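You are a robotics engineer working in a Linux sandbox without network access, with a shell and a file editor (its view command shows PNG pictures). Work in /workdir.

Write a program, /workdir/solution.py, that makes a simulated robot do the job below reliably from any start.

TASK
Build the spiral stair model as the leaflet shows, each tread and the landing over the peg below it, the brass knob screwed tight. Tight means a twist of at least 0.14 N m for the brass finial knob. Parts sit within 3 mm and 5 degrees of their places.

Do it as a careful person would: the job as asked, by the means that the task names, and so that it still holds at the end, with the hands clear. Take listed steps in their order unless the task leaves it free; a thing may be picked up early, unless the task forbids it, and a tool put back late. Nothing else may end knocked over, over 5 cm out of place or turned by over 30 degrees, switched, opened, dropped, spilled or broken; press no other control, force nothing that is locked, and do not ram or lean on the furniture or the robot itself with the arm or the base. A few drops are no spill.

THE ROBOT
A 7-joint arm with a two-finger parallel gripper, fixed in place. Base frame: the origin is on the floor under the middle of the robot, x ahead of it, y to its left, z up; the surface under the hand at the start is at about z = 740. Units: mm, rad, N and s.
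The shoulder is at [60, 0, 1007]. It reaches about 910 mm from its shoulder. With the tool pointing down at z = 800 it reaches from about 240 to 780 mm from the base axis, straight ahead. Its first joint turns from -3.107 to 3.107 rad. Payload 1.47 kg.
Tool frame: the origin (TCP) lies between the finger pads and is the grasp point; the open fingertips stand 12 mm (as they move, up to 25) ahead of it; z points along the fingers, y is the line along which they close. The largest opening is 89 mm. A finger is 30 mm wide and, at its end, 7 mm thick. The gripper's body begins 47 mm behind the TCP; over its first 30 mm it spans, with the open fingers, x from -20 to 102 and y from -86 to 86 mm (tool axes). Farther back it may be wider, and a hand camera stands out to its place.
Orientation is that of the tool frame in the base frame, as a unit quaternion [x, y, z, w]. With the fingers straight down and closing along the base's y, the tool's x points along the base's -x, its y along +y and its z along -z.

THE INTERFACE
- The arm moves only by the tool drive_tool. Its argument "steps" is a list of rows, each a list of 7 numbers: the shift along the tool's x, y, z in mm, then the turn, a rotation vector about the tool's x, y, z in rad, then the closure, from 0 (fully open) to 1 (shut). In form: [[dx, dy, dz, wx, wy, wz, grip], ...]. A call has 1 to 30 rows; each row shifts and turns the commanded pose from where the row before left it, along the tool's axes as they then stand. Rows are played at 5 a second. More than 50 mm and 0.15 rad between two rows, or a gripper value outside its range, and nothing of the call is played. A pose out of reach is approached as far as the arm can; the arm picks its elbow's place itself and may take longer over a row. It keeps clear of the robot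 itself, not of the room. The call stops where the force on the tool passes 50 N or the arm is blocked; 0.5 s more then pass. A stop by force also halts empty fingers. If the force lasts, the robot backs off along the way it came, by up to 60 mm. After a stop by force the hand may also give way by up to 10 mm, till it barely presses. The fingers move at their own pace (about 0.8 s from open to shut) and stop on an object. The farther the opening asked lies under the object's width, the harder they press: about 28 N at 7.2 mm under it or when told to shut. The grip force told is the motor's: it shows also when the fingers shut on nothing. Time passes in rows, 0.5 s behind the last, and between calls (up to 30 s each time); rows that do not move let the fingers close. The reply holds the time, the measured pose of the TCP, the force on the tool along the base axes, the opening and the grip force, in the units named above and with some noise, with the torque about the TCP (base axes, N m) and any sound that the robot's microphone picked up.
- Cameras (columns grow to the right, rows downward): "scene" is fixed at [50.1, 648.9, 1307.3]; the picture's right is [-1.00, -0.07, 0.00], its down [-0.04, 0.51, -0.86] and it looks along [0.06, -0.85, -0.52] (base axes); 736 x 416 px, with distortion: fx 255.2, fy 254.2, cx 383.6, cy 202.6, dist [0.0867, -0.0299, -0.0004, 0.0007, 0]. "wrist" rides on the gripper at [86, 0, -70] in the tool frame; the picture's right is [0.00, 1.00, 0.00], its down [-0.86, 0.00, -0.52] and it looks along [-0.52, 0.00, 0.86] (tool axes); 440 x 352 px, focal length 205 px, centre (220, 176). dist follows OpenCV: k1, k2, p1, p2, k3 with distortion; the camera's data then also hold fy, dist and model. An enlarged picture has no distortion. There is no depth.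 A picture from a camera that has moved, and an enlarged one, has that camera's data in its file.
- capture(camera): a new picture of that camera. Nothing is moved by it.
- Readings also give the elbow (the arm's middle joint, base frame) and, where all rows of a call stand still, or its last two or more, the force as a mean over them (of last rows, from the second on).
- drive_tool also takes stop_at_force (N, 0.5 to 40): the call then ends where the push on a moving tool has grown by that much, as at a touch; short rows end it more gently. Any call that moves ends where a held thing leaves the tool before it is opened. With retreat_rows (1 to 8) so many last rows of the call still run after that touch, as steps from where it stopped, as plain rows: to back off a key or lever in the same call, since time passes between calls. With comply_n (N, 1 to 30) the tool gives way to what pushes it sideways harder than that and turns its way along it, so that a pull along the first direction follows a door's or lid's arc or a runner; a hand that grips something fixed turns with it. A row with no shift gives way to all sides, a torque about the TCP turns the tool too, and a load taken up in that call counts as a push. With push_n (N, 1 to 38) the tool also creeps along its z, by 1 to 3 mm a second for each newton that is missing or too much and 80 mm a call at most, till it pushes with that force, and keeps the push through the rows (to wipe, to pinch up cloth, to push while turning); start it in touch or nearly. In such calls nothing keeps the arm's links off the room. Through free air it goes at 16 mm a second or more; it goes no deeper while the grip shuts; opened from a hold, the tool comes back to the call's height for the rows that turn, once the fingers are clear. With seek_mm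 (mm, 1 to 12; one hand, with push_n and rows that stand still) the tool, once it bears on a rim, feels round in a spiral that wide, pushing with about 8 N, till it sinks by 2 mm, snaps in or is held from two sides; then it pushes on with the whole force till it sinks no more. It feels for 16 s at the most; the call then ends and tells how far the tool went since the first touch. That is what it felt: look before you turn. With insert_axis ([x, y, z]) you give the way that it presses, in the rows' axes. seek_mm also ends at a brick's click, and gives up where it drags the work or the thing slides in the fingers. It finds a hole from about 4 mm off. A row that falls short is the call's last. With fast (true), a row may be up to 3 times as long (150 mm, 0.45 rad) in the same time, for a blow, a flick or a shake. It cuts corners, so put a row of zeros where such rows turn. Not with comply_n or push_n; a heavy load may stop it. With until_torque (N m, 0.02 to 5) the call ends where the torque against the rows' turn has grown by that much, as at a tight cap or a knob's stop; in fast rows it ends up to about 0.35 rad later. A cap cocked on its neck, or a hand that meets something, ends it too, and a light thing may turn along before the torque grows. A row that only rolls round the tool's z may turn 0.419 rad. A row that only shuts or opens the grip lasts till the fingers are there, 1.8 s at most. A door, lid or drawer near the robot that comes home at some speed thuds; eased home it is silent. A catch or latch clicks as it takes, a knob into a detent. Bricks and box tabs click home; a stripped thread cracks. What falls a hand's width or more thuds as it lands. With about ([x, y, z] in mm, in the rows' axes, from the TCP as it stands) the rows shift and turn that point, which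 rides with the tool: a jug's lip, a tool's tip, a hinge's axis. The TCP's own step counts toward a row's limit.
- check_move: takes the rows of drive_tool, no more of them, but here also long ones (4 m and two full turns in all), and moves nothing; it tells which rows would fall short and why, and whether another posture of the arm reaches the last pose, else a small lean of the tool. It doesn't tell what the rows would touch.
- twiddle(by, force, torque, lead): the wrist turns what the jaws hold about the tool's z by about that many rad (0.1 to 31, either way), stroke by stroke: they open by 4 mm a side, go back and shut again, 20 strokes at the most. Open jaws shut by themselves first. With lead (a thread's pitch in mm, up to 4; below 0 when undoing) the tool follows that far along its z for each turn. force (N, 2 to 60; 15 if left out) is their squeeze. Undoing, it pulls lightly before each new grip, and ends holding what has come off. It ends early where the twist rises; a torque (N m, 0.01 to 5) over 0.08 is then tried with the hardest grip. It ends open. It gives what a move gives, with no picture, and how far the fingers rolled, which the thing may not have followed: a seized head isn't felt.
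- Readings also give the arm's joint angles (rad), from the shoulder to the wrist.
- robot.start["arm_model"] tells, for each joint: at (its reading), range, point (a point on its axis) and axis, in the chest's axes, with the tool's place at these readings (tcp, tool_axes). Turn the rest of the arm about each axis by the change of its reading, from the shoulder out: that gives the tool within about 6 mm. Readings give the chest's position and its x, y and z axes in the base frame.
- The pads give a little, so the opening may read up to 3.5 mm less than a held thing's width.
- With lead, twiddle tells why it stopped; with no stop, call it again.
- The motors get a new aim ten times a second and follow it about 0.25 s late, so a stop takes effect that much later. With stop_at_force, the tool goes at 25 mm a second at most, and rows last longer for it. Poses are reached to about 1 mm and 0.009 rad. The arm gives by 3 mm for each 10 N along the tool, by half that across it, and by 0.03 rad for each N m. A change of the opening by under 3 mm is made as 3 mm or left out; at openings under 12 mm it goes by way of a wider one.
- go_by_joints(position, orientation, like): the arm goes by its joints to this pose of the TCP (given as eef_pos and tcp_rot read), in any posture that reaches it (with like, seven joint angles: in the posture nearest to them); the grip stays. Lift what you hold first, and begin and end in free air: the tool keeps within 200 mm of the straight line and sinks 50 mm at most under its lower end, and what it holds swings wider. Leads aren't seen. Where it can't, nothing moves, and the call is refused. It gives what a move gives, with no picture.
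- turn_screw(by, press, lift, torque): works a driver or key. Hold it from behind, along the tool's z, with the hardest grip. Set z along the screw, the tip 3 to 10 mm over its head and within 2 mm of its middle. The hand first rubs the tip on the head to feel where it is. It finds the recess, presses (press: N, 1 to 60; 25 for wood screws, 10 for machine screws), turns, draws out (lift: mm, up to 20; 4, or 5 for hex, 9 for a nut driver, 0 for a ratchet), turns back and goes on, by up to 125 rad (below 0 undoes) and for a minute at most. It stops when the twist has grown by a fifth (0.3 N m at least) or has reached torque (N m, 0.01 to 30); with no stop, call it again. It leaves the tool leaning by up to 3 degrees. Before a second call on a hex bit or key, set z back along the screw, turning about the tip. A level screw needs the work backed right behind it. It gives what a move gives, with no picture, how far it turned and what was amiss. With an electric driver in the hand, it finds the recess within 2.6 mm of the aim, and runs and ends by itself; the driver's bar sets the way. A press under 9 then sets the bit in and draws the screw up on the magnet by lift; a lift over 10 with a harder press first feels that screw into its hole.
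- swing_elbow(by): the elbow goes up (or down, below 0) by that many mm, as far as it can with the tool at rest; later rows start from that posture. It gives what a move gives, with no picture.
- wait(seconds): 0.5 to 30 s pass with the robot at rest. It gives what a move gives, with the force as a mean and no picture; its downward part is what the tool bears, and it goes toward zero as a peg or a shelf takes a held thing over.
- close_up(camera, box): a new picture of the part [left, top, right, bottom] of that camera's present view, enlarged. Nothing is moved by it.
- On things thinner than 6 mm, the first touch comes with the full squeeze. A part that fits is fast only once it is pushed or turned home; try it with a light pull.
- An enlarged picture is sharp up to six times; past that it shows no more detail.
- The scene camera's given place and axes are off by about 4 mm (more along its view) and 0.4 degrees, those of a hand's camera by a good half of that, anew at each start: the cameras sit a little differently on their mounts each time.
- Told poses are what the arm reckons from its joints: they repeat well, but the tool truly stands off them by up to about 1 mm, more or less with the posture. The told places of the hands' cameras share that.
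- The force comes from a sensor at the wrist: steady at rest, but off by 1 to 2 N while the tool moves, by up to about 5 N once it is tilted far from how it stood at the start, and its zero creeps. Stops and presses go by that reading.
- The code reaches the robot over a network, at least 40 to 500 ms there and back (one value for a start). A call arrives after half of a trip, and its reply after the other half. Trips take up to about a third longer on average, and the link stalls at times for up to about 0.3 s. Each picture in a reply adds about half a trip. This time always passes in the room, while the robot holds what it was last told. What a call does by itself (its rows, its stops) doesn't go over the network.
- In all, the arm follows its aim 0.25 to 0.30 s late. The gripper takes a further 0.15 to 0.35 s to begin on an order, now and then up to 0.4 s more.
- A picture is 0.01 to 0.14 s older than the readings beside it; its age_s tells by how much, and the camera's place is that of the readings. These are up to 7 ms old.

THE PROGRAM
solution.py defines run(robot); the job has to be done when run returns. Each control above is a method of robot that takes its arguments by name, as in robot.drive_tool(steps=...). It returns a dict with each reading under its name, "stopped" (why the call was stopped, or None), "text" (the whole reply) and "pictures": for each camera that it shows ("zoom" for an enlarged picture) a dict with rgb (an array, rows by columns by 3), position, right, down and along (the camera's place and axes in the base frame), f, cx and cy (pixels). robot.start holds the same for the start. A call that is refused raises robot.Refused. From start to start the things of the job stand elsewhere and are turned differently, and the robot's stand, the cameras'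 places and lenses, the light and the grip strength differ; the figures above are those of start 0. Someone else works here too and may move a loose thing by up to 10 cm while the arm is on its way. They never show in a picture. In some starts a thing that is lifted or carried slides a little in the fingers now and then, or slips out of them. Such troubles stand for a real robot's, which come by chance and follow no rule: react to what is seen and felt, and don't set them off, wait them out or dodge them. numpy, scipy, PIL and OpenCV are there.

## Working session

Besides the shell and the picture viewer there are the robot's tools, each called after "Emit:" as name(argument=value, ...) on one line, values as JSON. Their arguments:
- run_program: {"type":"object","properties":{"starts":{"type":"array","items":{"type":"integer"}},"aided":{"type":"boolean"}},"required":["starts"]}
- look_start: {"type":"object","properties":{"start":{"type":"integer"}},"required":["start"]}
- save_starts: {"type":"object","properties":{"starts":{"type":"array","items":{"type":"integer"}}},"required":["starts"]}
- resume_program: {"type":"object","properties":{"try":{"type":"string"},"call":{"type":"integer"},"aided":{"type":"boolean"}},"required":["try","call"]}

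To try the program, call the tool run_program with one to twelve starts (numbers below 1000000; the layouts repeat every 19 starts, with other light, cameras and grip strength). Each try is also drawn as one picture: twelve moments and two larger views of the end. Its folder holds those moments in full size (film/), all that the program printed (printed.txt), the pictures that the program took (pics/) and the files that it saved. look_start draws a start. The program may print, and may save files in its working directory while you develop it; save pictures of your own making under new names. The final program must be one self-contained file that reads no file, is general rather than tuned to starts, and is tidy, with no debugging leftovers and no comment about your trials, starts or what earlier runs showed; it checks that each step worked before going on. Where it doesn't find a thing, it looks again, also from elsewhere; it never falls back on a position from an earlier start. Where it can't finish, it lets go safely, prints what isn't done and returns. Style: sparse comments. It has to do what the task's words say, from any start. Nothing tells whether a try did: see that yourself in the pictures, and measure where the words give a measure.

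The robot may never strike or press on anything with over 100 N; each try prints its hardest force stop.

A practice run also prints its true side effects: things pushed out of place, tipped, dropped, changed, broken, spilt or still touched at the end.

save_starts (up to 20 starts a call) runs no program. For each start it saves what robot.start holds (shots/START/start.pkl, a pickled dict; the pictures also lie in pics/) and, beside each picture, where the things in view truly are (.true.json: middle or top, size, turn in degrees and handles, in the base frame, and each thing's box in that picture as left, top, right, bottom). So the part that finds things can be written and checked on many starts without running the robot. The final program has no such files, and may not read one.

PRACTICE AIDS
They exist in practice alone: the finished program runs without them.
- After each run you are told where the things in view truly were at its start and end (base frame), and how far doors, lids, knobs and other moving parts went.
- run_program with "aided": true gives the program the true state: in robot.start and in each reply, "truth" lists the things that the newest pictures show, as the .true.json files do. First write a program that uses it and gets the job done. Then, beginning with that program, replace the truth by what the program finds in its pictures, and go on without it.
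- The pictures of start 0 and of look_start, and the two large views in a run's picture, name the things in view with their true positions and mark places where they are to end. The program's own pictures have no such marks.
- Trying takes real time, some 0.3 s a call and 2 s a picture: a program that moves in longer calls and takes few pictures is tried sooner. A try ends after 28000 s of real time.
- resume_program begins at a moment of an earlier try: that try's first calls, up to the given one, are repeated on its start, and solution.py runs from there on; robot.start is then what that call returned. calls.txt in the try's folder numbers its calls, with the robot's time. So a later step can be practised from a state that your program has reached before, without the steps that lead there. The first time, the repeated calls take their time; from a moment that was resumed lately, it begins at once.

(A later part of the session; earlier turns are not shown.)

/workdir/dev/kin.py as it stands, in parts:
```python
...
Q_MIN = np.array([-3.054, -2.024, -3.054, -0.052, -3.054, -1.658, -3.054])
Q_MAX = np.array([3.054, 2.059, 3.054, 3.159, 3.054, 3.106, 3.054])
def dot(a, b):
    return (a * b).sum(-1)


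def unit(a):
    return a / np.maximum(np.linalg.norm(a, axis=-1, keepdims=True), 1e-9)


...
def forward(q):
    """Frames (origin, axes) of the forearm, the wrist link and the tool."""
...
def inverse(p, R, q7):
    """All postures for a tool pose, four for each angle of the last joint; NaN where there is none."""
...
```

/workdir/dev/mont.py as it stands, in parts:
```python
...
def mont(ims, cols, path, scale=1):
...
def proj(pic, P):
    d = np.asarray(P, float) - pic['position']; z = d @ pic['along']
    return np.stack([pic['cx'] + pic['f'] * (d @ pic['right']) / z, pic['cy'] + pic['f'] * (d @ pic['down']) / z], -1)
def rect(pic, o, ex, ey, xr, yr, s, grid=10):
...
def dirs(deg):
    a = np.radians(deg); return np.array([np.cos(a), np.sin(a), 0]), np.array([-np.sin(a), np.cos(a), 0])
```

View /workdir/pics/m.png

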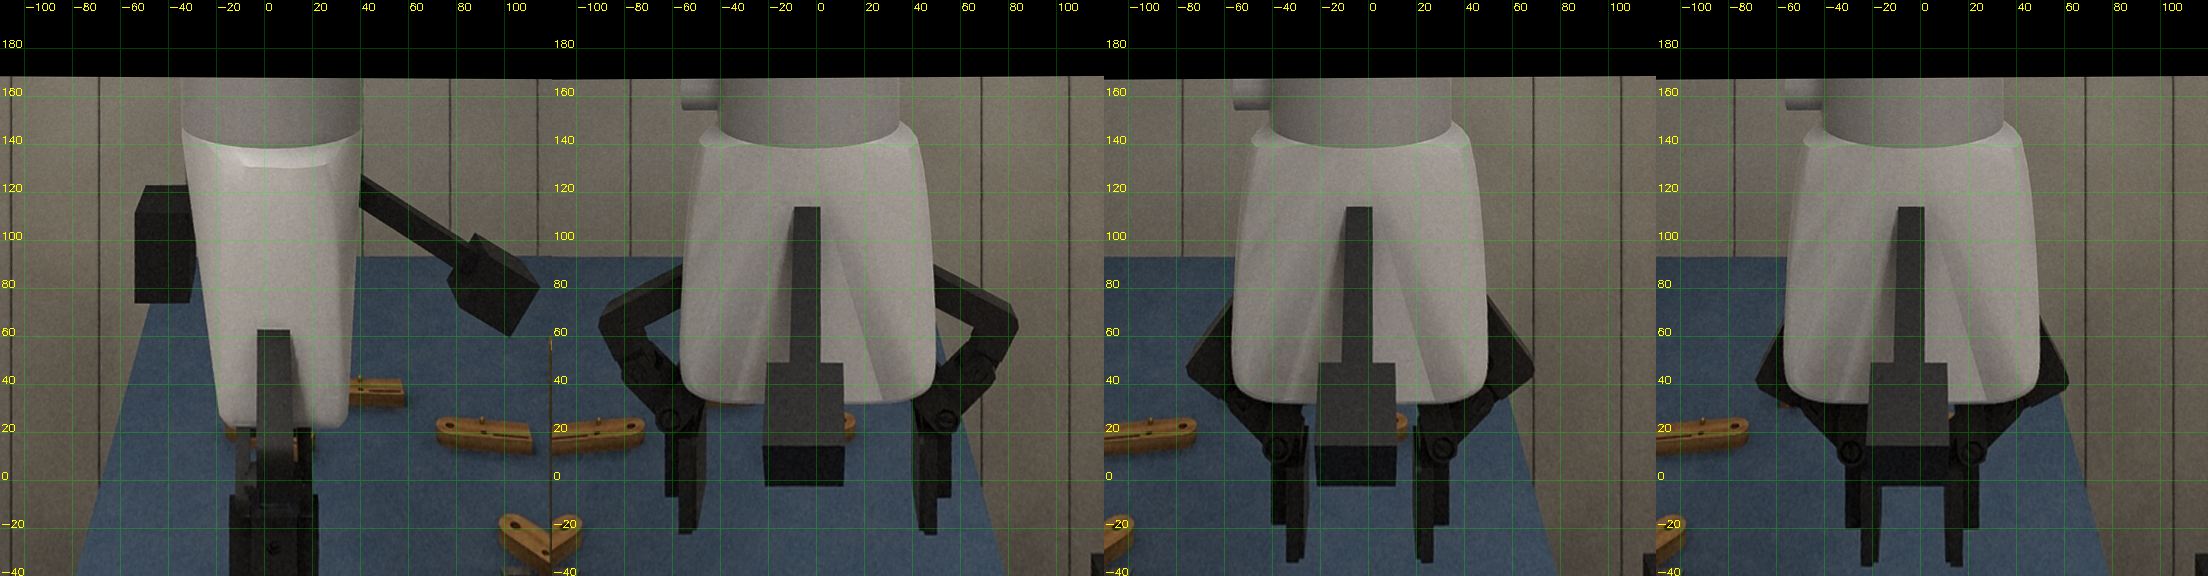

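View /workdir/pics/m3.png

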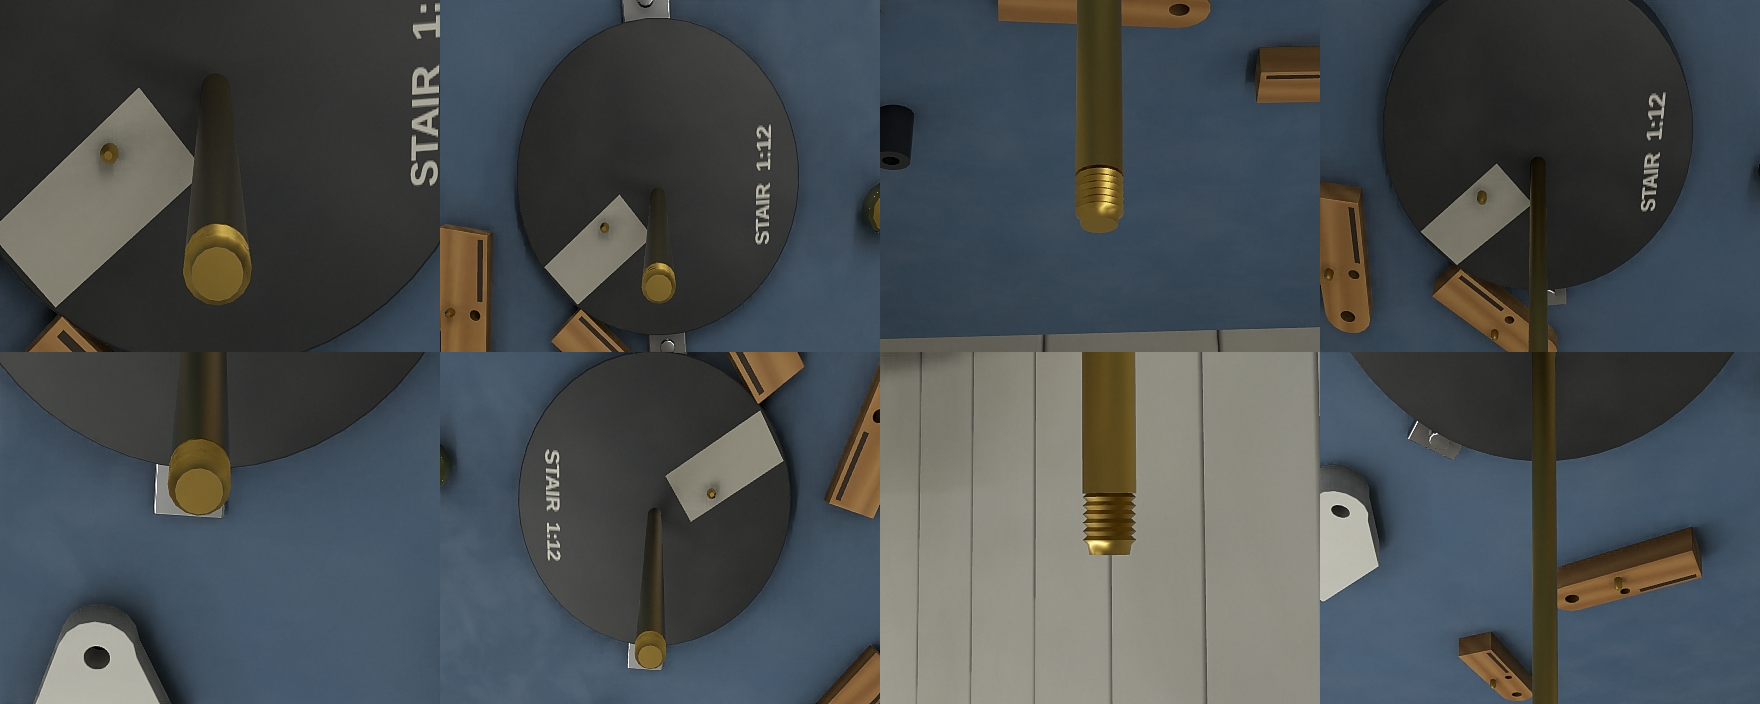

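```bash
cd /workdir; cat > dev/t_arm.py <<'EOF'
import sys,pickle;sys.path.insert(0,'dev')
from mont import *
exec(open('dev/kin.py').read())
o=pickle.load(open('runs/007_start5/out.pkl','rb'))
o6=pickle.load(open('runs/006_start2/out.pkl','rb'))
L=o['hand'][5:]+[(o6['hand'][0][0],o6['hand'][0][2])]
def chain(a,b,n): return [tuple(np.array(a)+(np.array(b)-np.array(a))*t) for t in np.linspace(0,1,n)]
fore=chain((0,58,0,42),(0,56,-50,44),3)+chain((0,45,-85,42),(0,0,-170,42),4)+chain((0,0,-200,44),(0,0,-280,50),3)
wr=chain((0,0,0,44),(-76,0,0,46),3)+chain((-76,0,30,42),(-76,0,80,40),3)+[(-38,0,30,38)]
ims=[]
for pic,st in L:
    F=forward(st['joint angles']); im=pic['rgb'].copy()
    for S,(p,R),c in ((fore,F[0],(255,0,0)),(wr,F[1],(0,160,0))):
        for s in S:
            P=p+R@np.array(s[:3]); 
            v=unit(P-pic['position']); e1=unit(np.cross(v,[0,0,1.])); e2=np.cross(v,e1); t=np.linspace(0,6.283,40)[:,None]
            cv2.polylines(im,[proj(pic,P+s[3]*(np.cos(t)*e1+np.sin(t)*e2)).astype(np.int32)],True,c,1)
    ims.append(im[:,100:640])
mont(ims,3,'pics/m2.png')
# triangulate tip and base
def ray(pic,u,v): return pic['position'],unit(pic['along']+pic['right']*(u-pic['cx'])/pic['f']+pic['down']*(v-pic['cy'])/pic['f'])
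def tri(rs):
    A=sum(np.eye(3)-np.outer(d,d) for p,d in rs); b=sum((np.eye(3)-np.outer(d,d))@p for p,d in rs); X=np.linalg.solve(A,b)
    return X.round(1),[np.linalg.norm(np.cross(X-p,d)).round(2) for p,d in rs]
T=o['tip']
print(tri([ray(T[0],217,272),ray(T[2],219,219),ray(T[4],199,139),ray(T[6],229,203)]))
print(tri([ray(T[1],180,195),ray(T[3],177,164),ray(T[5],320,59)]))
print(tri([ray(T[1],137,305),ray(T[3],137,265),ray(T[5],319,59)]))
print(tri([ray(T[1],180,195),ray(T[3],177,164),ray(T[5],253,170)]))
print(tri([ray(T[1],105,267),ray(T[3],101,232),ray(T[5],344,110)]))
EOF
python3 dev/t_arm.py
```

```text
(array([605. ,  99.4, 989.4]), [np.float64(2.95), np.float64(1.72), np.float64(2.28), np.float64(1.88)])
(array([643.2, 130.1, 698.3]), [np.float64(28.28), np.float64(8.33), np.float64(31.36)])
(array([657.7, 155.1, 759. ]), [np.float64(2.71), np.float64(1.87), np.float64(4.25)])
(array([627.1,  98.3, 758.6]), [np.float64(1.79), np.float64(1.32), np.float64(2.78)])
(array([674. , 132.4, 759.3]), [np.float64(2.03), np.float64(1.66), np.float64(3.29)])
```

View /workdir/pics/m2.png

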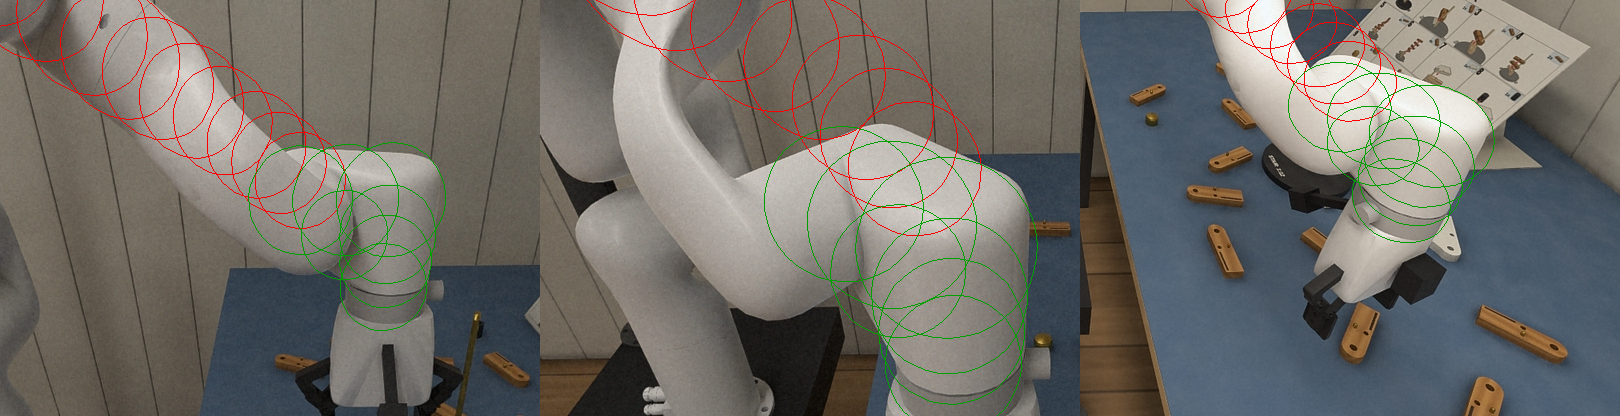

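```bash
cd /workdir; sed -i 's/^fore=.*/fore=chain((0,-25,0,42),(0,-58,0,44),2)+chain((0,-66,-35,40),(0,-68,-100,38),3)+chain((0,-55,-135,40),(0,-10,-185,44),3)+chain((0,0,-215,46),(0,0,-280,50),3)/' dev/t_arm.py; sed -i 's/^wr=.*/wr=chain((0,5,0,42),(-76,0,0,45),3)+chain((-76,0,30,42),(-76,0,80,40),3)+[(-40,0,28,36)]/' dev/t_arm.py; python3 dev/t_arm.py >/dev/null
```

```text
(no output)
```

View /workdir/pics/m2.png

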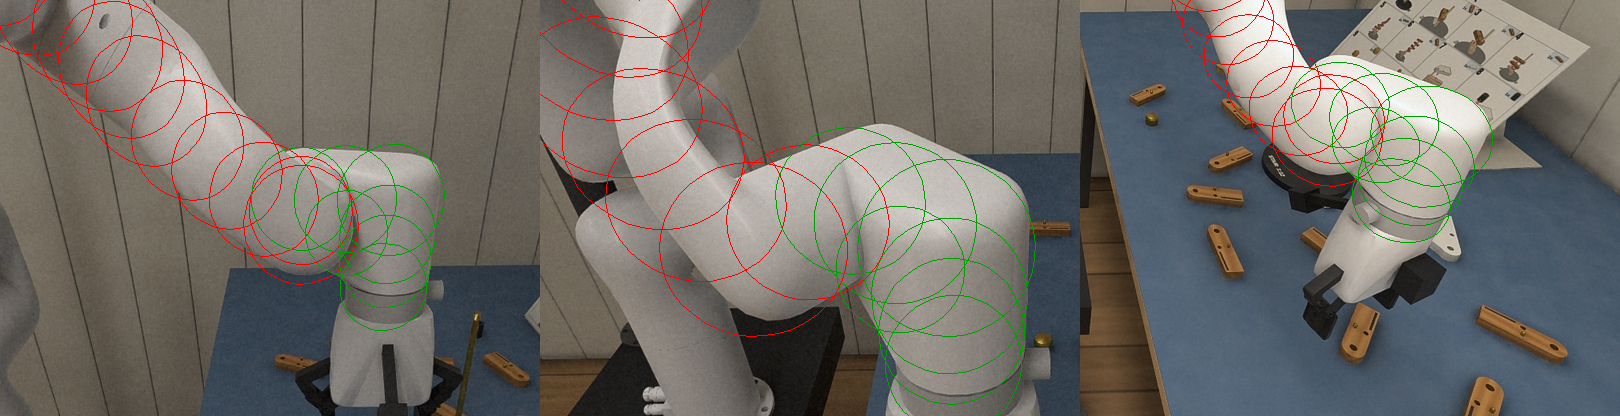

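```bash
cd /workdir; cat > dev/t_col.py <<'EOF'
import sys,pickle,json;sys.path.insert(0,'dev')
from mont import *
B=pickle.load(open('dev/bases.pkl','rb'))
np.set_printoptions(precision=2,suppress=True,linewidth=200)
for i in range(19):
    s=pickle.load(open(f'shots/{i}/start.pkl','rb')); pic=s['pictures']['wrist']; f=pic['rgb'].astype(float)
    T=json.load(open(f'shots/{i}/pics/000_wrist.true.json'))['things']
    L=np.log(f+6); bl=L[...,2]-L[...,0]>0.25
    tab=np.median(L[bl],0); sd=np.percentile((L[...,0]-L[...,2])[:200][bl[:200]],[2,98])-(tab[0]-tab[2])
    def at(P):
        u,v=proj(pic,P).astype(int)
        if not(1<u<438 and 1<v<215): return None
        d=np.median(L[v-1:v+2,u-1:u+2].reshape(-1,3),0)-tab
        return np.array([d[0]-d[2],d[0]-d[1],d[1]])
    o={}
    for t in T:
        ex,ey=dirs(t['yaw']); P=np.array(t['centre'])+(22*ex+4*ey if 'stair' in t['name'] else 0); P[2]=755
        c=at(P)
        if c is not None: o.setdefault(t['name'].split()[-1][:4],[]).append(c)
    c=at([B[i][0]-25,B[i][1],755]); 
    if c is not None: o['base']=[c]
    print(i,(np.exp(tab)-6).round(),sd,' '.join(f'{k}{np.median(v,0)}' for k,v in o.items()))
EOF
python3 dev/t_col.py
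```

```text
0 [ 75.  93. 112.] [-0.04  0.07] trea[1.23 0.54 0.08] land[0.46 0.24 0.69] base[ 0.4   0.18 -0.74]
1 [ 74.  98. 123.] [-0.04  0.09] trea[1.18 0.51 0.15] knob[1.36 0.4  0.01] base[ 0.41  0.2  -0.79]
2 [ 90. 104. 120.] [-0.03  0.02] trea[1.11 0.49 0.2 ] land[0.44 0.2  0.72] knob[1.38 0.39 0.23] base[ 0.41  0.22 -0.64]
3 [ 99. 115. 136.] [-0.03  0.05] trea[ 1.15  0.49 -0.01] slee[ 0.21  0.14 -0.88] knob[ 1.1   0.4  -0.05] base[ 0.4   0.21 -0.72]
4 [ 87. 109. 134.] [-0.03  0.07] trea[1.17 0.5  0.1 ] base[ 0.39  0.19 -0.7 ]
5 [ 72.  90. 108.] [-0.04  0.05] trea[1.17 0.5  0.22] land[0.44 0.21 0.79] knob[1.16 0.34 0.52] base[ 0.42  0.21 -0.58]
6 [ 87. 101. 120.] [-0.03  0.04] trea[1.18 0.51 0.03] base[ 0.45  0.22 -0.84]
7 [ 85.  99. 111.] [-0.02  0.  ] trea[1.18 0.51 0.17] slee[ 0.25  0.14 -1.22] knob[ 1.28  0.43 -0.1 ] base[ 0.43  0.24 -0.56]
8 [ 88. 111. 137.] [-0.03  0.07] trea[1.2  0.51 0.1 ] knob[1.44 0.42 0.08] base[ 0.42  0.2  -0.68]
9 [ 71.  90. 111.] [-0.05  0.07] trea[1.19 0.53 0.1 ] land[0.45 0.23 0.64] knob[ 1.27  0.44 -0.1 ] base[ 0.4   0.2  -0.78]
10 [ 82. 102. 126.] [-0.03  0.06] trea[1.16 0.5  0.15] land[0.46 0.22 0.69] knob[ 1.33  0.4  -0.11] base[ 0.41  0.2  -0.67]
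11 [ 96. 123. 157.] [-0.04  0.1 ] trea[1.16 0.5  0.11] knob[ 1.33  0.41 -0.02] base[ 0.45  0.22 -0.8 ]
12 [ 72.  91. 113.] [-0.04  0.06] trea[1.14 0.49 0.23] land[0.44 0.21 0.86] slee[ 0.19  0.13 -1.36] base[ 0.4   0.2  -0.55]
13 [ 72.  90. 105.] [-0.04  0.05] trea[1.15 0.51 0.2 ] slee[ 0.23  0.12 -1.04] base[ 0.41  0.21 -0.59]
14 [ 75.  92. 107.] [-0.04  0.05] trea[1.14 0.48 0.15] land[0.44 0.21 0.64] slee[ 0.33  0.16 -0.95] knob[1.34 0.43 0.06] base[ 0.42  0.21 -0.71]
15 [ 69.  84. 100.] [-0.05  0.07] trea[1.18 0.5  0.24] base[ 0.39  0.18 -0.57]
16 [61. 72. 85.] [-0.04  0.05] trea[1.13 0.51 0.18] slee[ 0.11  0.02 -0.89] knob[0.97 0.34 0.22] base[ 0.41  0.21 -0.46]
17 [ 73.  93. 112.] [-0.03  0.06] trea[1.22 0.52 0.01] land[0.45 0.22 0.67] slee[ 0.2   0.14 -1.38] base[ 0.4   0.18 -0.7 ]
18 [ 84. 106. 128.] [-0.03  0.07] trea[1.16 0.5  0.18] slee[ 0.29  0.13 -0.87] knob[ 1.36  0.42 -0.09] base[ 0.4   0.18 -0.79]
```

```bash
cd /workdir; mkdir -p dev/src; cp dev/kin.py dev/src/10_kin.py; cat > dev/src/00_head.py <<'EOF'
"""Builds the spiral stair model: twelve treads, the landing, the sleeve and the knob."""
import cv2
import numpy as np
from scipy.spatial.transform import Rotation

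EOF
cat > dev/src/15_frames.py <<'EOF'


def frame(p=(0, 0, 0), R=np.eye(3)):
    T = np.eye(4)
    T[:3, :3], T[:3, 3] = R, p
    return T


def turn(axis, angle):
    return frame(R=Rotation.from_euler(axis, angle).as_matrix())


def flat(x, y, z, yaw):
    return frame((x, y, z)) @ turn('z', yaw)


def twist(v):
    return frame(v[:3], Rotation.from_rotvec(v[3:]).as_matrix())


def apply(T, P):
    return np.asarray(P, float) @ T[:3, :3].T + T[:3, 3]


def inv(T):
    return frame(-T[:3, :3].T @ T[:3, 3], T[:3, :3].T)


def shifted(T, by):
    return frame(by) @ T


def yaw_of(T):
    return np.arctan2(T[1, 0], T[0, 0])


def tilt_of(T):
    return np.arccos(np.clip(T[2, 2], -1, 1))


def wrap(a):
    return (a + np.pi) % (2 * np.pi) - np.pi


def rotvec(T):
    return Rotation.from_matrix(T[:3, :3]).as_rotvec()


def hand_at(p, yaw, lean=0.0):
    """Tool pose with the camera on the side of yaw, and the wrist leaning to that side."""
    return flat(*p, yaw) @ turn('y', lean) @ turn('x', np.pi)
EOF
cat > dev/src/30_vision.py <<'EOF'


class View:
    """A picture with its camera, corrected by the measured error of the camera's mount."""

    def __init__(self, pic, mount=np.zeros(6)):
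        self.rgb = pic['rgb'].astype(np.float32)
        self.f, self.centre = pic['f'], np.array([pic['cx'], pic['cy']]) - 0.5
        self.told = frame(pic['position'], np.stack([pic['right'], pic['down'], pic['along']], 1))
        self.set_mount(mount)

    def set_mount(self, mount):
        self.pose = self.told @ twist(mount)
        self.eye = self.pose[:3, 3]

    def project(self, P):
        c = (P - self.eye) @ self.pose[:3, :3]
        return self.centre + self.f * c[..., :2] / np.maximum(c[..., 2:], 1e-3)

    def inside(self, uv, border=2):
        h, w = self.rgb.shape[:2]
        return (uv > border).all(-1) & (uv < [w - 1 - border, h - 1 - border]).all(-1)

    def sample(self, image, uv):
        uv = np.clip(uv, -9, 9999).astype(np.float32)
        return cv2.remap(image, uv[..., 0], uv[..., 1], cv2.INTER_LINEAR, borderMode=cv2.BORDER_REPLICATE)


def polygon_edges(corners, z, dark_outside=True, spacing=2.0):
    """Edge samples as rows of point, tangent and the direction to the darker side."""
    rows = []
    for a, b in zip(corners, np.roll(corners, -1, 0)):
        n = max(1, round(np.linalg.norm(b - a) / spacing))
        t = unit(b - a)
        d = np.array([t[1], -t[0]]) * (1 if dark_outside else -1)
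        rows += [[*(a + (b - a) * (k + 0.5) / n), z, *t, 0, *d, 0] for k in range(n)]
    return np.array(rows)


def circle_edges(x, y, r, z, dark_outside=True, n=20):
    a = np.arange(n) * 2 * np.pi / n
    out = np.stack([np.cos(a), np.sin(a), 0 * a], 1)
    return np.hstack([[x, y, z] + r * out, np.cross([0, 0, 1], out), out if dark_outside else -out])


def side_edges(eye, r, z_low, z_high, spacing=2.0):
    """The two outlines of an upright cylinder as seen from eye."""
    a = np.arctan2(eye[1], eye[0]) + np.arccos(min(1, r / np.hypot(*eye[:2]))) * np.array([1, -1])
    return np.array([[r * np.cos(b), r * np.sin(b), z, 0, 0, 1, np.cos(b), np.sin(b), 0]
                     for b in a for z in np.arange(z_low, z_high, spacing)])


def match_edges(view, T, edges, image, reach):
    """Looks across each edge, up to reach mm, for the place where the image falls the most."""
    P, along, dark = apply(T, edges[:, :3]), edges[:, 3:6] @ T[:3, :3].T, edges[:, 6:] @ T[:3, :3].T
    uv = view.project(P)
    t = unit(view.project(P + 0.2 * along) - uv)
    n = np.stack([t[:, 1], -t[:, 0]], 1)
    n *= np.sign(dot(n, view.project(P + 0.2 * dark) - uv))[:, None]
    scale = view.f / np.median(np.linalg.norm(P - view.eye, axis=1))
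    width = max(reach * scale, 1.6)
    s = np.arange(-np.ceil(width) - 2, np.ceil(width) + 2.1, 0.5)
    line = uv[:, None] + s[None, :, None] * n[:, None]
    profile = sum(view.sample(image, line + k * t[:, None]) for k in (-1, 0, 1)) / 3
    fall = profile[:, :-4] + profile[:, 1:-3] - profile[:, 3:-1] - profile[:, 4:]
    s = s[2:-2]
    peak = (fall[:, 1:-1] >= fall[:, :-2]) & (fall[:, 1:-1] > fall[:, 2:])
    merit = np.where(peak, np.minimum(fall[:, 1:-1], 1.0) * np.exp(-0.5 * (s[1:-1] / width) ** 2), 0)
    k, i = merit.argmax(1) + 1, np.arange(len(P))
    a, b, c = fall[i, k - 1], fall[i, k], fall[i, k + 1]
    offset = s[k] + 0.25 * np.clip((a - c) / np.minimum(a - 2 * b + c, -1e-6), -1, 1)
    found = uv + offset[:, None] * n
    seen = view.inside(uv)
    weight = np.clip((b - 0.12) / 0.3, 0, 1) * (merit.max(1) > 0) * seen * view.inside(found)
    return edges[:, :3], n, found, weight, width, seen


def solve(residuals, x, prior, rounds=3):
    """Robust Gauss-Newton; residuals(x) gives errors, their weights and their scales; prior pulls x to zero."""
    for _ in range(rounds):
        r, weight, scale = residuals(x)
        J = np.stack([(residuals(x + 1e-4 * e)[0] - r) / 1e-4 for e in np.eye(len(x))], 1)
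        w = weight / (1 + (r / scale) ** 2) / scale ** 2
        x = x - np.linalg.solve(J.T @ (J * w[:, None]) + np.diag(prior ** -2.0), J.T @ (w * r) + x / prior ** 2)
    return x
EOF
cat > dev/exp1.py <<'EOF'

import pickle
def best_q(T):
    Q = inverse(T[:3, 3], T[:3, :3], np.arange(-3.0, 3.0, 0.01))
    Q = Q[((Q > Q_MIN) & (Q < Q_MAX)).all(1)]
    return Q[np.argmin(Q[:, 2] ** 2 + 0.1 * Q[:, 4] ** 2 + 0.1 * Q[:, 0] ** 2)]
def meas(r): return frame(r['eef_pos'], Rotation.from_quat(r['tcp_rot']).as_matrix())
def run(robot):
    np.set_printoptions(precision=2, suppress=True, linewidth=150)
    out = []
    B = np.array([606, 97, 987.])
    def jq(T):
        return robot.go_by_joints(position=T[:3, 3].tolist(), orientation=Rotation.from_matrix(T[:3, :3]).as_quat().tolist(), like=best_q(T).tolist())
    def zoom(T, P, k):
        c = apply(inv(T), P) - [86, 0, -70]
        z = c @ [-0.5176, 0, 0.8556]; u = 220 + 205 * c[1] / z; v = 176 + 205 * (c @ [-0.8556, 0, -0.5176]) / z
        w, h = 220 / k, 176 / k
        u = np.clip(u, w, 440 - w); v = np.clip(v, h, 352 - h)
        return robot.close_up(camera='wrist', box=[float(u - w), float(v - h), float(u + w), float(v + h)])['pictures']['zoom']
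    for i, yaw in enumerate(np.radians([-150, -110, -70, -30, 10, 50, 90, 130, 165])):
        lean = (0, -0.4, 0.25)[i % 3] if abs(yaw) > 1.0 else 0
        T = hand_at(B + [0, 0, 70], yaw, lean)
        r = jq(T)
        p1 = zoom(T, B - [0, 0, 150], 2.2); p2 = zoom(T, B - [0, 0, 10], 5)
        print(i, r['time_s'], p1['position'] - p2['position'], p1['along'] - p2['along'])
        out.append((p1, p2, meas(r)))
    pickle.dump(out, open('out.pkl', 'wb'))
    T = hand_at([450, -250, 1000], 1.0); r = jq(T)
    print('cmd-persist test')
    for d in ([0, 0, 0], [0, 0, 30], [0, 0, 0], [0.3, 0, 0], [0.3, 0, 0], [0, 0.3, 0], [0, 0.3, 0], [0, 0, 0.3], [0, 0, 0.3], [0, 0, 0], [10, 0, 0], [0, 0, 0], [-10, 0, 0], [0, 10, 0], [0, -10, 0], [0, 0, 10], [0, 0, -10], [0,0,40], [0,0,40], [0,0,0]):
        T = T @ frame(d)
        r = robot.drive_tool(steps=[[*d, 0, 0, 0, 0]])
        E = inv(T) @ meas(r); print(d, E[:3, 3], rotvec(E) * 1000, r['wrist_force'])
    print('touch')
    T = hand_at([330, -330, 790], 1.0); r = jq(T)
    for g in (0, 0.25, 0.5, 0.6, 0.7, 1.0):
        robot.drive_tool(steps=[[0, 0, 0, 0, 0, 0, g]] * 3)
        r = robot.drive_tool(steps=[[0, 0, 1.5, 0, 0, 0, g]] * 30, stop_at_force=3)
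        w = robot.wait(seconds=0.5)
        print(g, r['width'], r['eef_pos'], r['wrist_force'], r['stopped'], w['eef_pos'], w['wrist_force'])
        for k in range(2):
            r = robot.drive_tool(steps=[[0, 0, -0.5, 0, 0, 0, g]] + [[0, 0, 0, 0, 0, 0, g]] * 2); print('   ', r['eef_pos'], r['wrist_force'])
        robot.drive_tool(steps=[[0, 0, -15, 0, 0, 0, g]])
EOF
cat dev/src/00_head.py dev/src/10_kin.py dev/src/15_frames.py dev/exp1.py > solution.py
```

```text
(no output)
```

Emit:
run_program(starts=[5])

```text
start 5: the program ran to its end; ended at 111 s after 85 calls; force stops 0; side effects: none; picture: runs/008_start5/film.png
truly, at the start (base frame, mm): stair tread middle [621.0, 360.0, 751.0], turned -8.0 degrees; stair tread middle [553.0, -219.0, 751.0], turned -48.0 degrees; stair tread middle [384.0, 114.0, 751.0], turned 9.0 degrees; stair tread middle [413.0, -7.0, 751.0], turned 82.0 degrees; stair tread middle [758.0, 338.0, 751.0], turned 114.0 degrees; stair tread middle [517.0, -299.0, 751.0], turned 178.0 degrees; stair tread middle [504.0, 435.0, 751.0], turned -2.0 degrees; stair tread middle [740.0, -172.0, 751.0], turned 144.0 degrees; stair tread middle [401.0, 361.0, 751.0], turned -24.0 degrees; stair tread middle [728.0, 156.0, 751.0], turned -103.0 degrees; stair tread middle [636.0, 203.0, 751.0], turned -50.0 degrees; stair tread middle [740.0, -19.0, 751.0], turned 59.0 degrees; stair landing middle [578.0, -83.0, 747.0], turned -108.0 degrees; newel sleeve middle [739.0, 469.0, 754.0], turned 1.0 degrees; brass finial knob middle [474.0, 116.0, 750.0], turned 74.0 degrees
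truly, at the end (base frame, mm): stair tread middle [621.0, 360.0, 751.0], turned -8.0 degrees; stair tread middle [553.0, -219.0, 751.0], turned -48.0 degrees; stair tread middle [384.0, 114.0, 751.0], turned 9.0 degrees; stair tread middle [413.0, -7.0, 751.0], turned 82.0 degrees; stair tread middle [758.0, 338.0, 751.0], turned 114.0 degrees; stair tread middle [517.0, -299.0, 751.0], turned 178.0 degrees; stair tread middle [504.0, 435.0, 751.0], turned -2.0 degrees; stair tread middle [740.0, -172.0, 751.0], turned 144.0 degrees; stair tread middle [401.0, 361.0, 751.0], turned -24.0 degrees; stair tread middle [728.0, 156.0, 751.0], turned -103.0 degrees; stair tread middle [636.0, 203.0, 751.0], turned -50.0 degrees; stair tread middle [740.0, -19.0, 751.0], turned 59.0 degrees; stair landing middle [578.0, -83.0, 747.0], turned -108.0 degrees; brass finial knob middle [474.0, 116.0, 750.0], turned 74.0 degrees
.1, 0.4]
[-10, 0, 0] [ 0.31 -0.47 -0.1 ] [ 0.96 -1.75  1.15] [0.5, 0.5, -0.2]
[0, 10, 0] [-0.56 -0.17  0.3 ] [ 0.96 -1.75  1.15] [0.4, -0.1, 0.0]
[0, -10, 0] [ 0.25  0.16 -0.1 ] [ 0.96 -1.75  1.15] [0.4, 0.6, -0.1]
[0, 0, 10] [-0.38 -0.26 -0.2 ] [ 0.96 -1.75  1.15] [0.5, -0.2, 0.0]
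[0, 0, -10] [ 0.2  -0.28  0.2 ] [ 0.96 -1.75  1.15] [0.7, 0.3, 0.0]
[0, 0, 40] [-0.8   0.01 -0.1 ] [ 0.96 -1.75  1.15] [0.5, -0.1, -0.1]
[0, 0, 40] [-0.44  0.01  0.1 ] [ 0.96 -1.75  1.15] [0.5, 0.3, 0.0]
[0, 0, 0] [-0.03  0.1  -0.3 ] [ 0.96 -1.75  1.15] [0.6, 0.5, 0.1]
touch
0 88.7 [330.2, -330.2, 752.4] [0.4, -0.1, 0.7] stopped in row 27: the force on the tool changed by as much as was asked; the commanded pose now lies on the row's line, as far along as the tool got [330.2, -330.2, 752.4] [0.2, -0.1, 0.6]
    [330.2, -330.2, 752.4] [0.1, 0.2, 0.5]
    [330.1, -330.0, 753.3] [0.5, 0.0, -0.1]
0.25 66.7 [330.3, -330.3, 759.7] [0.8, 0.2, 0.5] stopped in row 8: the force on the tool changed by as much as was asked; the commanded pose now lies on the row's line, as far along as the tool got [330.3, -330.2, 759.7] [0.8, 0.1, 0.4]
    [330.3, -330.2, 759.7] [0.9, 0.1, 0.4]
    [330.2, -330.4, 760.6] [0.8, 0.1, 0.2]
0.5 44.1 [330.3, -330.2, 763.8] [0.4, 0.1, 0.9] stopped in row 10: the force on the tool changed by as much as was asked; the commanded pose now lies on the row's line, as far along as the tool got [330.4, -330.3, 763.8] [0.7, 0.1, 0.6]
    [330.4, -330.3, 763.8] [0.6, 0.1, 0.6]
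    [330.2, -330.0, 764.6] [0.6, 0.2, -0.2]
0.6 36.0 [330.0, -329.9, 764.6] [0.7, 0.5, 0.3] stopped in row 12: the force on the tool changed by as much as was asked; the commanded pose now lies on the row's line, as far along as the tool got [330.0, -329.9, 764.6] [0.6, 0.5, 0.1]
    [330.0, -329.9, 764.6] [0.7, 0.5, 0.2]
    [330.1, -329.8, 765.5] [0.7, 0.3, 0.4]
0.7 26.7 [330.0, -329.9, 765.1] [0.8, 0.2, 0.3] stopped in row 12: the force on the tool changed by as much as was asked; the commanded pose now lies on the row's line, as far along as the tool got [330.0, -329.9, 765.2] [0.7, 0.4, 0.0]
    [330.0, -329.9, 765.2] [0.7, 0.1, 0.2]
    [330.0, -329.6, 766.1] [0.5, 0.2, -0.2]
1.0 0.0 [330.2, -329.6, 764.3] [0.5, 0.4, 0.7] stopped in row 13: the force on the tool changed by as much as was asked; the commanded pose now lies on the row's line, as far along as the tool got [330.2, -329.6, 764.3] [0.6, 0.4, 0.3]
    [330.2, -329.6, 764.3] [0.5, 0.4, 0.1]
    [330.2, -329.5, 765.5] [0.9, 0.2, -0.3]
```

```bash
cd /workdir; head -32 runs/008_start5/printed.txt | cut -c1-150; cat > dev/t_cal.py <<'EOF'
import sys,pickle;sys.path.insert(0,'dev')
from mont import mont
for f in ('00_head','10_kin','15_frames','30_vision'): exec(open(f'dev/src/{f}.py').read())
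np.set_printoptions(precision=2, suppress=True, linewidth=150)
o=pickle.load(open('runs/008_start5/out.pkl','rb'))
V1=[View(a) for a,b,_ in o]; V2=[View(b) for a,b,_ in o]
def mark(g): return polygon_edges(np.array([[14+g[0],-14-g[2]],[72+g[1],-14-g[2]],[72+g[1],14+g[2]],[14+g[0],14+g[2]]]),0)
x=np.zeros(17)
def T_of(x): return flat(606+x[6],97+x[7],756+x[8],np.radians(36)+x[9])
def warm(v): L=np.log(v.rgb+6); return cv2.GaussianBlur(L[...,1]-L[...,2],(0,0),0.7)*2
for reach in (6,4,2.5,1.5,1,0.7,0.5):
    M=[]
    for v in V1+V2: v.set_mount(x[:6])
    T=T_of(x)
    for v in V1:
        m=match_edges(v,T,mark([0,0,0]),np.log(v.rgb[...,0]+6),reach); M.append((v,0,m))
    for v in V2:
        e=side_edges(apply(inv(T),v.eye),4,150,218)
        m=match_edges(v,T,e,warm(v),reach); M.append((v,1,m))
    def res(x,per=False):
        R=[];W=[];S=[]
        for v,k,(P,n,f,w,width,seen) in M:
            v.set_mount(x[:6])
            if k==0: P=np.stack([(P[:,0]-14)*(1+(x[11]-x[10])/58)+14+x[10],P[:,1]*(1+x[12]/14),P[:,2]],1)
            else: P=np.stack([P[:,0]*(1+x[13]/4)+x[14],P[:,1]*(1+x[13]/4)+x[15],P[:,2]],1)
            uv=v.project(apply(T_of(x),P)); uv=v.centre+(uv-v.centre)*(1+x[16])
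            R.append(dot(uv-f,n));W.append(w/len(w));S.append(w*0+max(width/3,1.5))
        if per: return R,W
        return np.concatenate(R),np.concatenate(W)*20,np.concatenate(S)
    x=solve(res,x,np.array([3,3,3,.005,.005,.005,20,20,20,.2,3,3,3,1,.001,.001,1e-5]))
    print(reach,x[:3],x[3:6]*1000,T_of(x)[:3,3],np.degrees(yaw_of(T_of(x))).round(2),x[10:])
R,W=res(x,True)
for (v,k,m),r,w in zip(M,R,W):
    sc=np.linalg.norm(v.eye-apply(T_of(x),m[0].mean(0)))/v.f
    sol=np.linalg.lstsq(m[1]*np.sqrt(w)[:,None],r*np.sqrt(w),rcond=0.1)[0]
    print(k,round(w.sum(),2),sol*sc,(np.sqrt(np.average((r-m[1]@sol)**2,weights=w+1e-9))*sc).round(2))
ims=[]
for v,k,m in M:
    im=v.rgb.astype(np.uint8).copy()
    for p in v.project(apply(T_of(x),m[0])): cv2.circle(im,tuple(np.round(p).astype(int)),1,(255,0,0),-1)
    if k:
      for p in v.project(apply(T_of(x),circle_edges(0,0,3,232)[:,:3])): cv2.circle(im,tuple(np.round(p).astype(int)),1,(0,255,0),-1)
    ims.append(im)
mont(ims[1:4]+ims[10:13],3,'pics/m.png')
EOF
python3 dev/t_cal.py
```

```text
0 6.3 [ 0.   0.  -0.1] [ 0. -0. -0.]
1 8.6 [0.  0.1 0. ] [0. 0. 0.]
2 11.2 [0. 0. 0.] [-0.  0.  0.]
3 13.5 [0.  0.1 0.2] [ 0. -0. -0.]
4 15.9 [0.1 0.  0. ] [ 0. -0.  0.]
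5 18.3 [ 0.   0.  -0.1] [ 0. -0.  0.]
6 20.7 [ 0.   0.1 -0.3] [-0. -0.  0.]
7 23.3 [ 0.3  0.  -0.3] [0. 0. 0.]
8 25.7 [ 0.  -0.1 -0.2] [0. 0. 0.]
cmd-persist test
[0, 0, 0] [-0.02 -0.22 -0.1 ] [-4.47 -0.16  1.15] [0.2, 0.5, 0.4]
[0, 0, 30] [-0.97  0.15 -0.5 ] [ 0.96 -1.75  1.15] [0.4, 0.1, 0.2]
[0, 0, 0] [-0.72 -0.01 -0.5 ] [ 0.96 -1.75  1.15] [0.3, 0.3, 0.1]
[0.3, 0, 0] [ 0.04 -0.58 -0.2 ] [ 0.96 -1.75  1.15] [0.2, 0.3, 0.3]
[0.3, 0, 0] [-0.34 -0.52 -0.3 ] [ 0.96 -1.75  1.15] [0.1, 0.6, 0.2]
[0, 0.3, 0] [ 0.31  0.19 -0.5 ] [ 0.96 -1.75  1.15] [0.6, 0.2, 0.2]
[0, 0.3, 0] [ 0.25 -0.2  -0.4 ] [ 0.96 -1.75  1.15] [0.5, 0.3, 0.0]
[0, 0, 0.3] [ 0.45 -0.44  0.4 ] [ 0.96 -1.75  1.15] [0.2, 0.7, 0.2]
[0, 0, 0.3] [ 0.37 -0.39  0.  ] [ 0.96 -1.75  1.15] [0.4, 0.7, 0.2]
[0, 0, 0] [ 0.37 -0.39  0.  ] [ 0.96 -1.75  1.15] [0.3, 0.7, 0.2]
[10, 0, 0] [-0.28 -0.45 -0.1 ] [ 0.96 -1.75  1.15] [0.3, 0.1, 0.7]
[0, 0, 0] [-0.15 -0.42  0.  ] [ 0.96 -1.75  1.15] [0.4, 0.1, 0.4]
[-10, 0, 0] [ 0.31 -0.47 -0.1 ] [ 0.96 -1.75  1.15] [0.5, 0.5, -0.2]
[0, 10, 0] [-0.56 -0.17  0.3 ] [ 0.96 -1.75  1.15] [0.4, -0.1, 0.0]
[0, -10, 0] [ 0.25  0.16 -0.1 ] [ 0.96 -1.75  1.15] [0.4, 0.6, -0.1]
[0, 0, 10] [-0.38 -0.26 -0.2 ] [ 0.96 -1.75  1.15] [0.5, -0.2, 0.0]
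[0, 0, -10] [ 0.2  -0.28  0.2 ] [ 0.96 -1.75  1.15] [0.7, 0.3, 0.0]
[0, 0, 40] [-0.8   0.01 -0.1 ] [ 0.96 -1.75  1.15] [0.5, -0.1, -0.1]
[0, 0, 40] [-0.44  0.01  0.1 ] [ 0.96 -1.75  1.15] [0.5, 0.3, 0.0]
[0, 0, 0] [-0.03  0.1  -0.3 ] [ 0.96 -1.75  1.15] [0.6, 0.5, 0.1]
touch
0 88.7 [330.2, -330.2, 752.4] [0.4, -0.1, 0.7] stopped in row 27: the force on the tool changed by as much as was asked; the commanded pose now lies o
6 [ 1.33 -0.12  1.12] [-0.22  3.39  1.01] [604.74 100.17 761.5 ] 36.32 [ 1.83  2.   -0.15 -0.35 -0.   -0.    0.  ]
4 [ 1.38 -0.26  1.28] [-0.44  3.27  1.09] [604.68 100.24 761.59] 36.23 [ 1.8   1.92 -0.15 -0.4  -0.   -0.    0.  ]
2.5 [ 1.37 -0.34  1.29] [-0.61  3.27  1.18] [604.68 100.23 761.55] 36.22 [ 1.81  1.93 -0.15 -0.38 -0.   -0.    0.  ]
1.5 [ 1.37 -0.42  1.27] [-0.72  3.21  1.43] [604.67 100.23 761.39] 36.21 [ 1.8   1.97 -0.14 -0.36 -0.   -0.    0.  ]
1 [ 1.38 -0.48  1.19] [-0.75  3.11  1.7 ] [604.66 100.23 761.08] 36.19 [ 1.82  2.04 -0.13 -0.34 -0.   -0.    0.  ]
0.7 [ 1.4  -0.53  1.16] [-0.8   2.96  2.06] [604.65 100.24 760.9 ] 36.16 [ 1.83  2.06 -0.12 -0.33 -0.   -0.    0.  ]
0.5 [ 1.42 -0.46  1.18] [-0.68  2.79  2.32] [604.65 100.24 760.98] 36.14 [ 1.81  2.03 -0.12 -0.32 -0.   -0.    0.  ]
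0 0.87 [-0.21 -0.16] 0.12
0 0.87 [ 0.33 -0.02] 0.28
0 1.0 [-0.08  0.1 ] 0.06
0 0.95 [ 0.03 -0.2 ] 0.08
0 0.77 [-0.02  0.17] 0.15
0 0.83 [ 0.05 -0.04] 0.09
0 0.82 [0.04 0.02] 0.13
0 1.0 [-0.02  0.04] 0.11
0 0.76 [0.25 0.18] 0.33
1 0.72 [-0.1  0. ] 0.12
1 0.18 [0.34 0.01] 0.14
1 0.88 [0.01 0.  ] 0.07
1 0.92 [0.07 0.  ] 0.08
1 0.92 [-0.07 -0.  ] 0.13
1 0.86 [-0.06 -0.  ] 0.16
1 0.84 [0.16 0.  ] 0.18
1 0.44 [-0.09  0.  ] 0.15
1 0.74 [ 0.04 -0.  ] 0.1
```

View /workdir/pics/m.png

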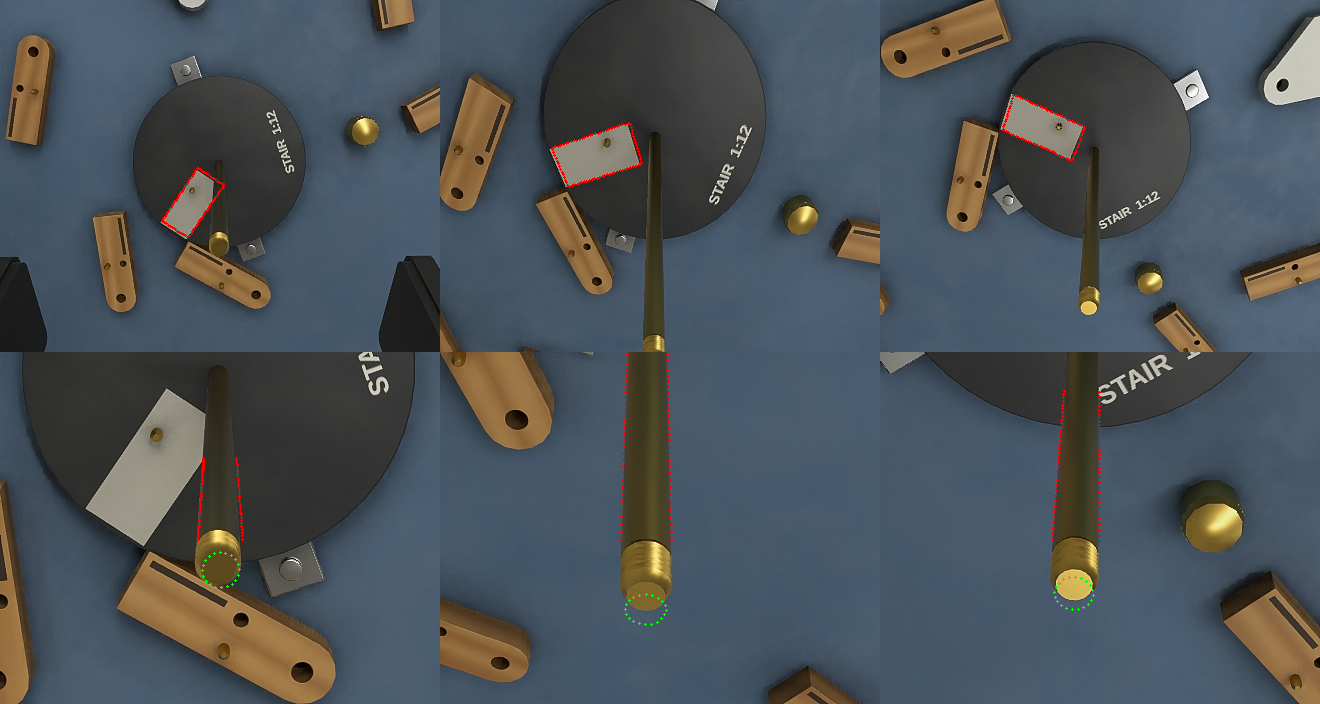

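```bash
cd /workdir; cat > dev/t_c2.py <<'EOF'
import sys,pickle,json;sys.path.insert(0,'dev')
from mont import *
for f in ('00_head','10_kin','15_frames','30_vision'): exec(open(f'dev/src/{f}.py').read())
np.set_printoptions(precision=4, suppress=True, linewidth=150)
L=[]
for i in range(19):
    s=pickle.load(open(f'shots/{i}/start.pkl','rb'))
    T=frame(s['eef_pos'],Rotation.from_quat(s['tcp_rot']).as_matrix()); C=inv(T)@View(s['pictures']['wrist']).told
    L.append(np.r_[C[:3,3],C[:3,2]])
print(np.mean(L,0),np.std(L,0))
o=pickle.load(open('runs/008_start5/out.pkl','rb'))
L=[np.r_[(inv(T)@View(a).told)[:3,3],(inv(T)@View(a).told)[:3,2]] for a,b,T in o]; print(np.mean(L,0),np.std(L,0))
o=pickle.load(open('runs/004_start2/out.pkl','rb'))
ims=[]
for i in (1,3,7):
    p=o['knob'][i]; a=np.arctan2(p['right'][1],p['right'][0]); ex,ey=dirs(np.degrees(a))
    if i==1: ims.append(rect(p,[348,307,761],ex,ey,(-20,20),(-20,20),10,5))
    else: ims.append(rect(p,[348,307,740],ex,[0,0,1],(-20,20),(-10,35),10,5))
p=json.load(open('runs/003_start2/pics/007_zoom.json')); p={k:np.array(v) for k,v in p.items()}; p['rgb']=cv2.imread('runs/003_start2/pics/007_zoom.png')[:,:,::-1].copy()
ims.append(rect(p,[789,198,768],[1,0,0],[0,1,0],(-20,20),(-20,20),10,5))
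mont(ims,4,'pics/m.png')
def ray(pic,u,v): return pic['position'],unit(pic['along']+pic['right']*(u-pic['cx'])/pic['f']+pic['down']*(v-pic['cy'])/pic['f'])
p=json.load(open('runs/003_start2/pics/003_wrist.json')); p={k:np.array(v) for k,v in p.items()}
for uv,z in (((171,134),740),((385,128),740),((170,294),1006),((409,288),1006)):
    e,d=ray(p,*uv); print(e+d*(z-e[2])/d[2])
EOF
python3 dev/t_c2.py
```

```text
[ 85.7517  -0.017  -70.9506  -0.5173  -0.0002   0.8558] [0.3352 0.3078 0.1514 0.0009 0.001  0.0005]
[ 85.6492   0.1157 -70.82    -0.517    0.0003   0.856 ] [0.2438 0.3877 0.3151 0.0005 0.0015 0.0003]
[865.5864 139.98   740.    ]
[851.7191 565.2614 740.    ]
[ 990.0074  154.7675 1006.    ]
[ 938.2642  521.3108 1006.    ]
```

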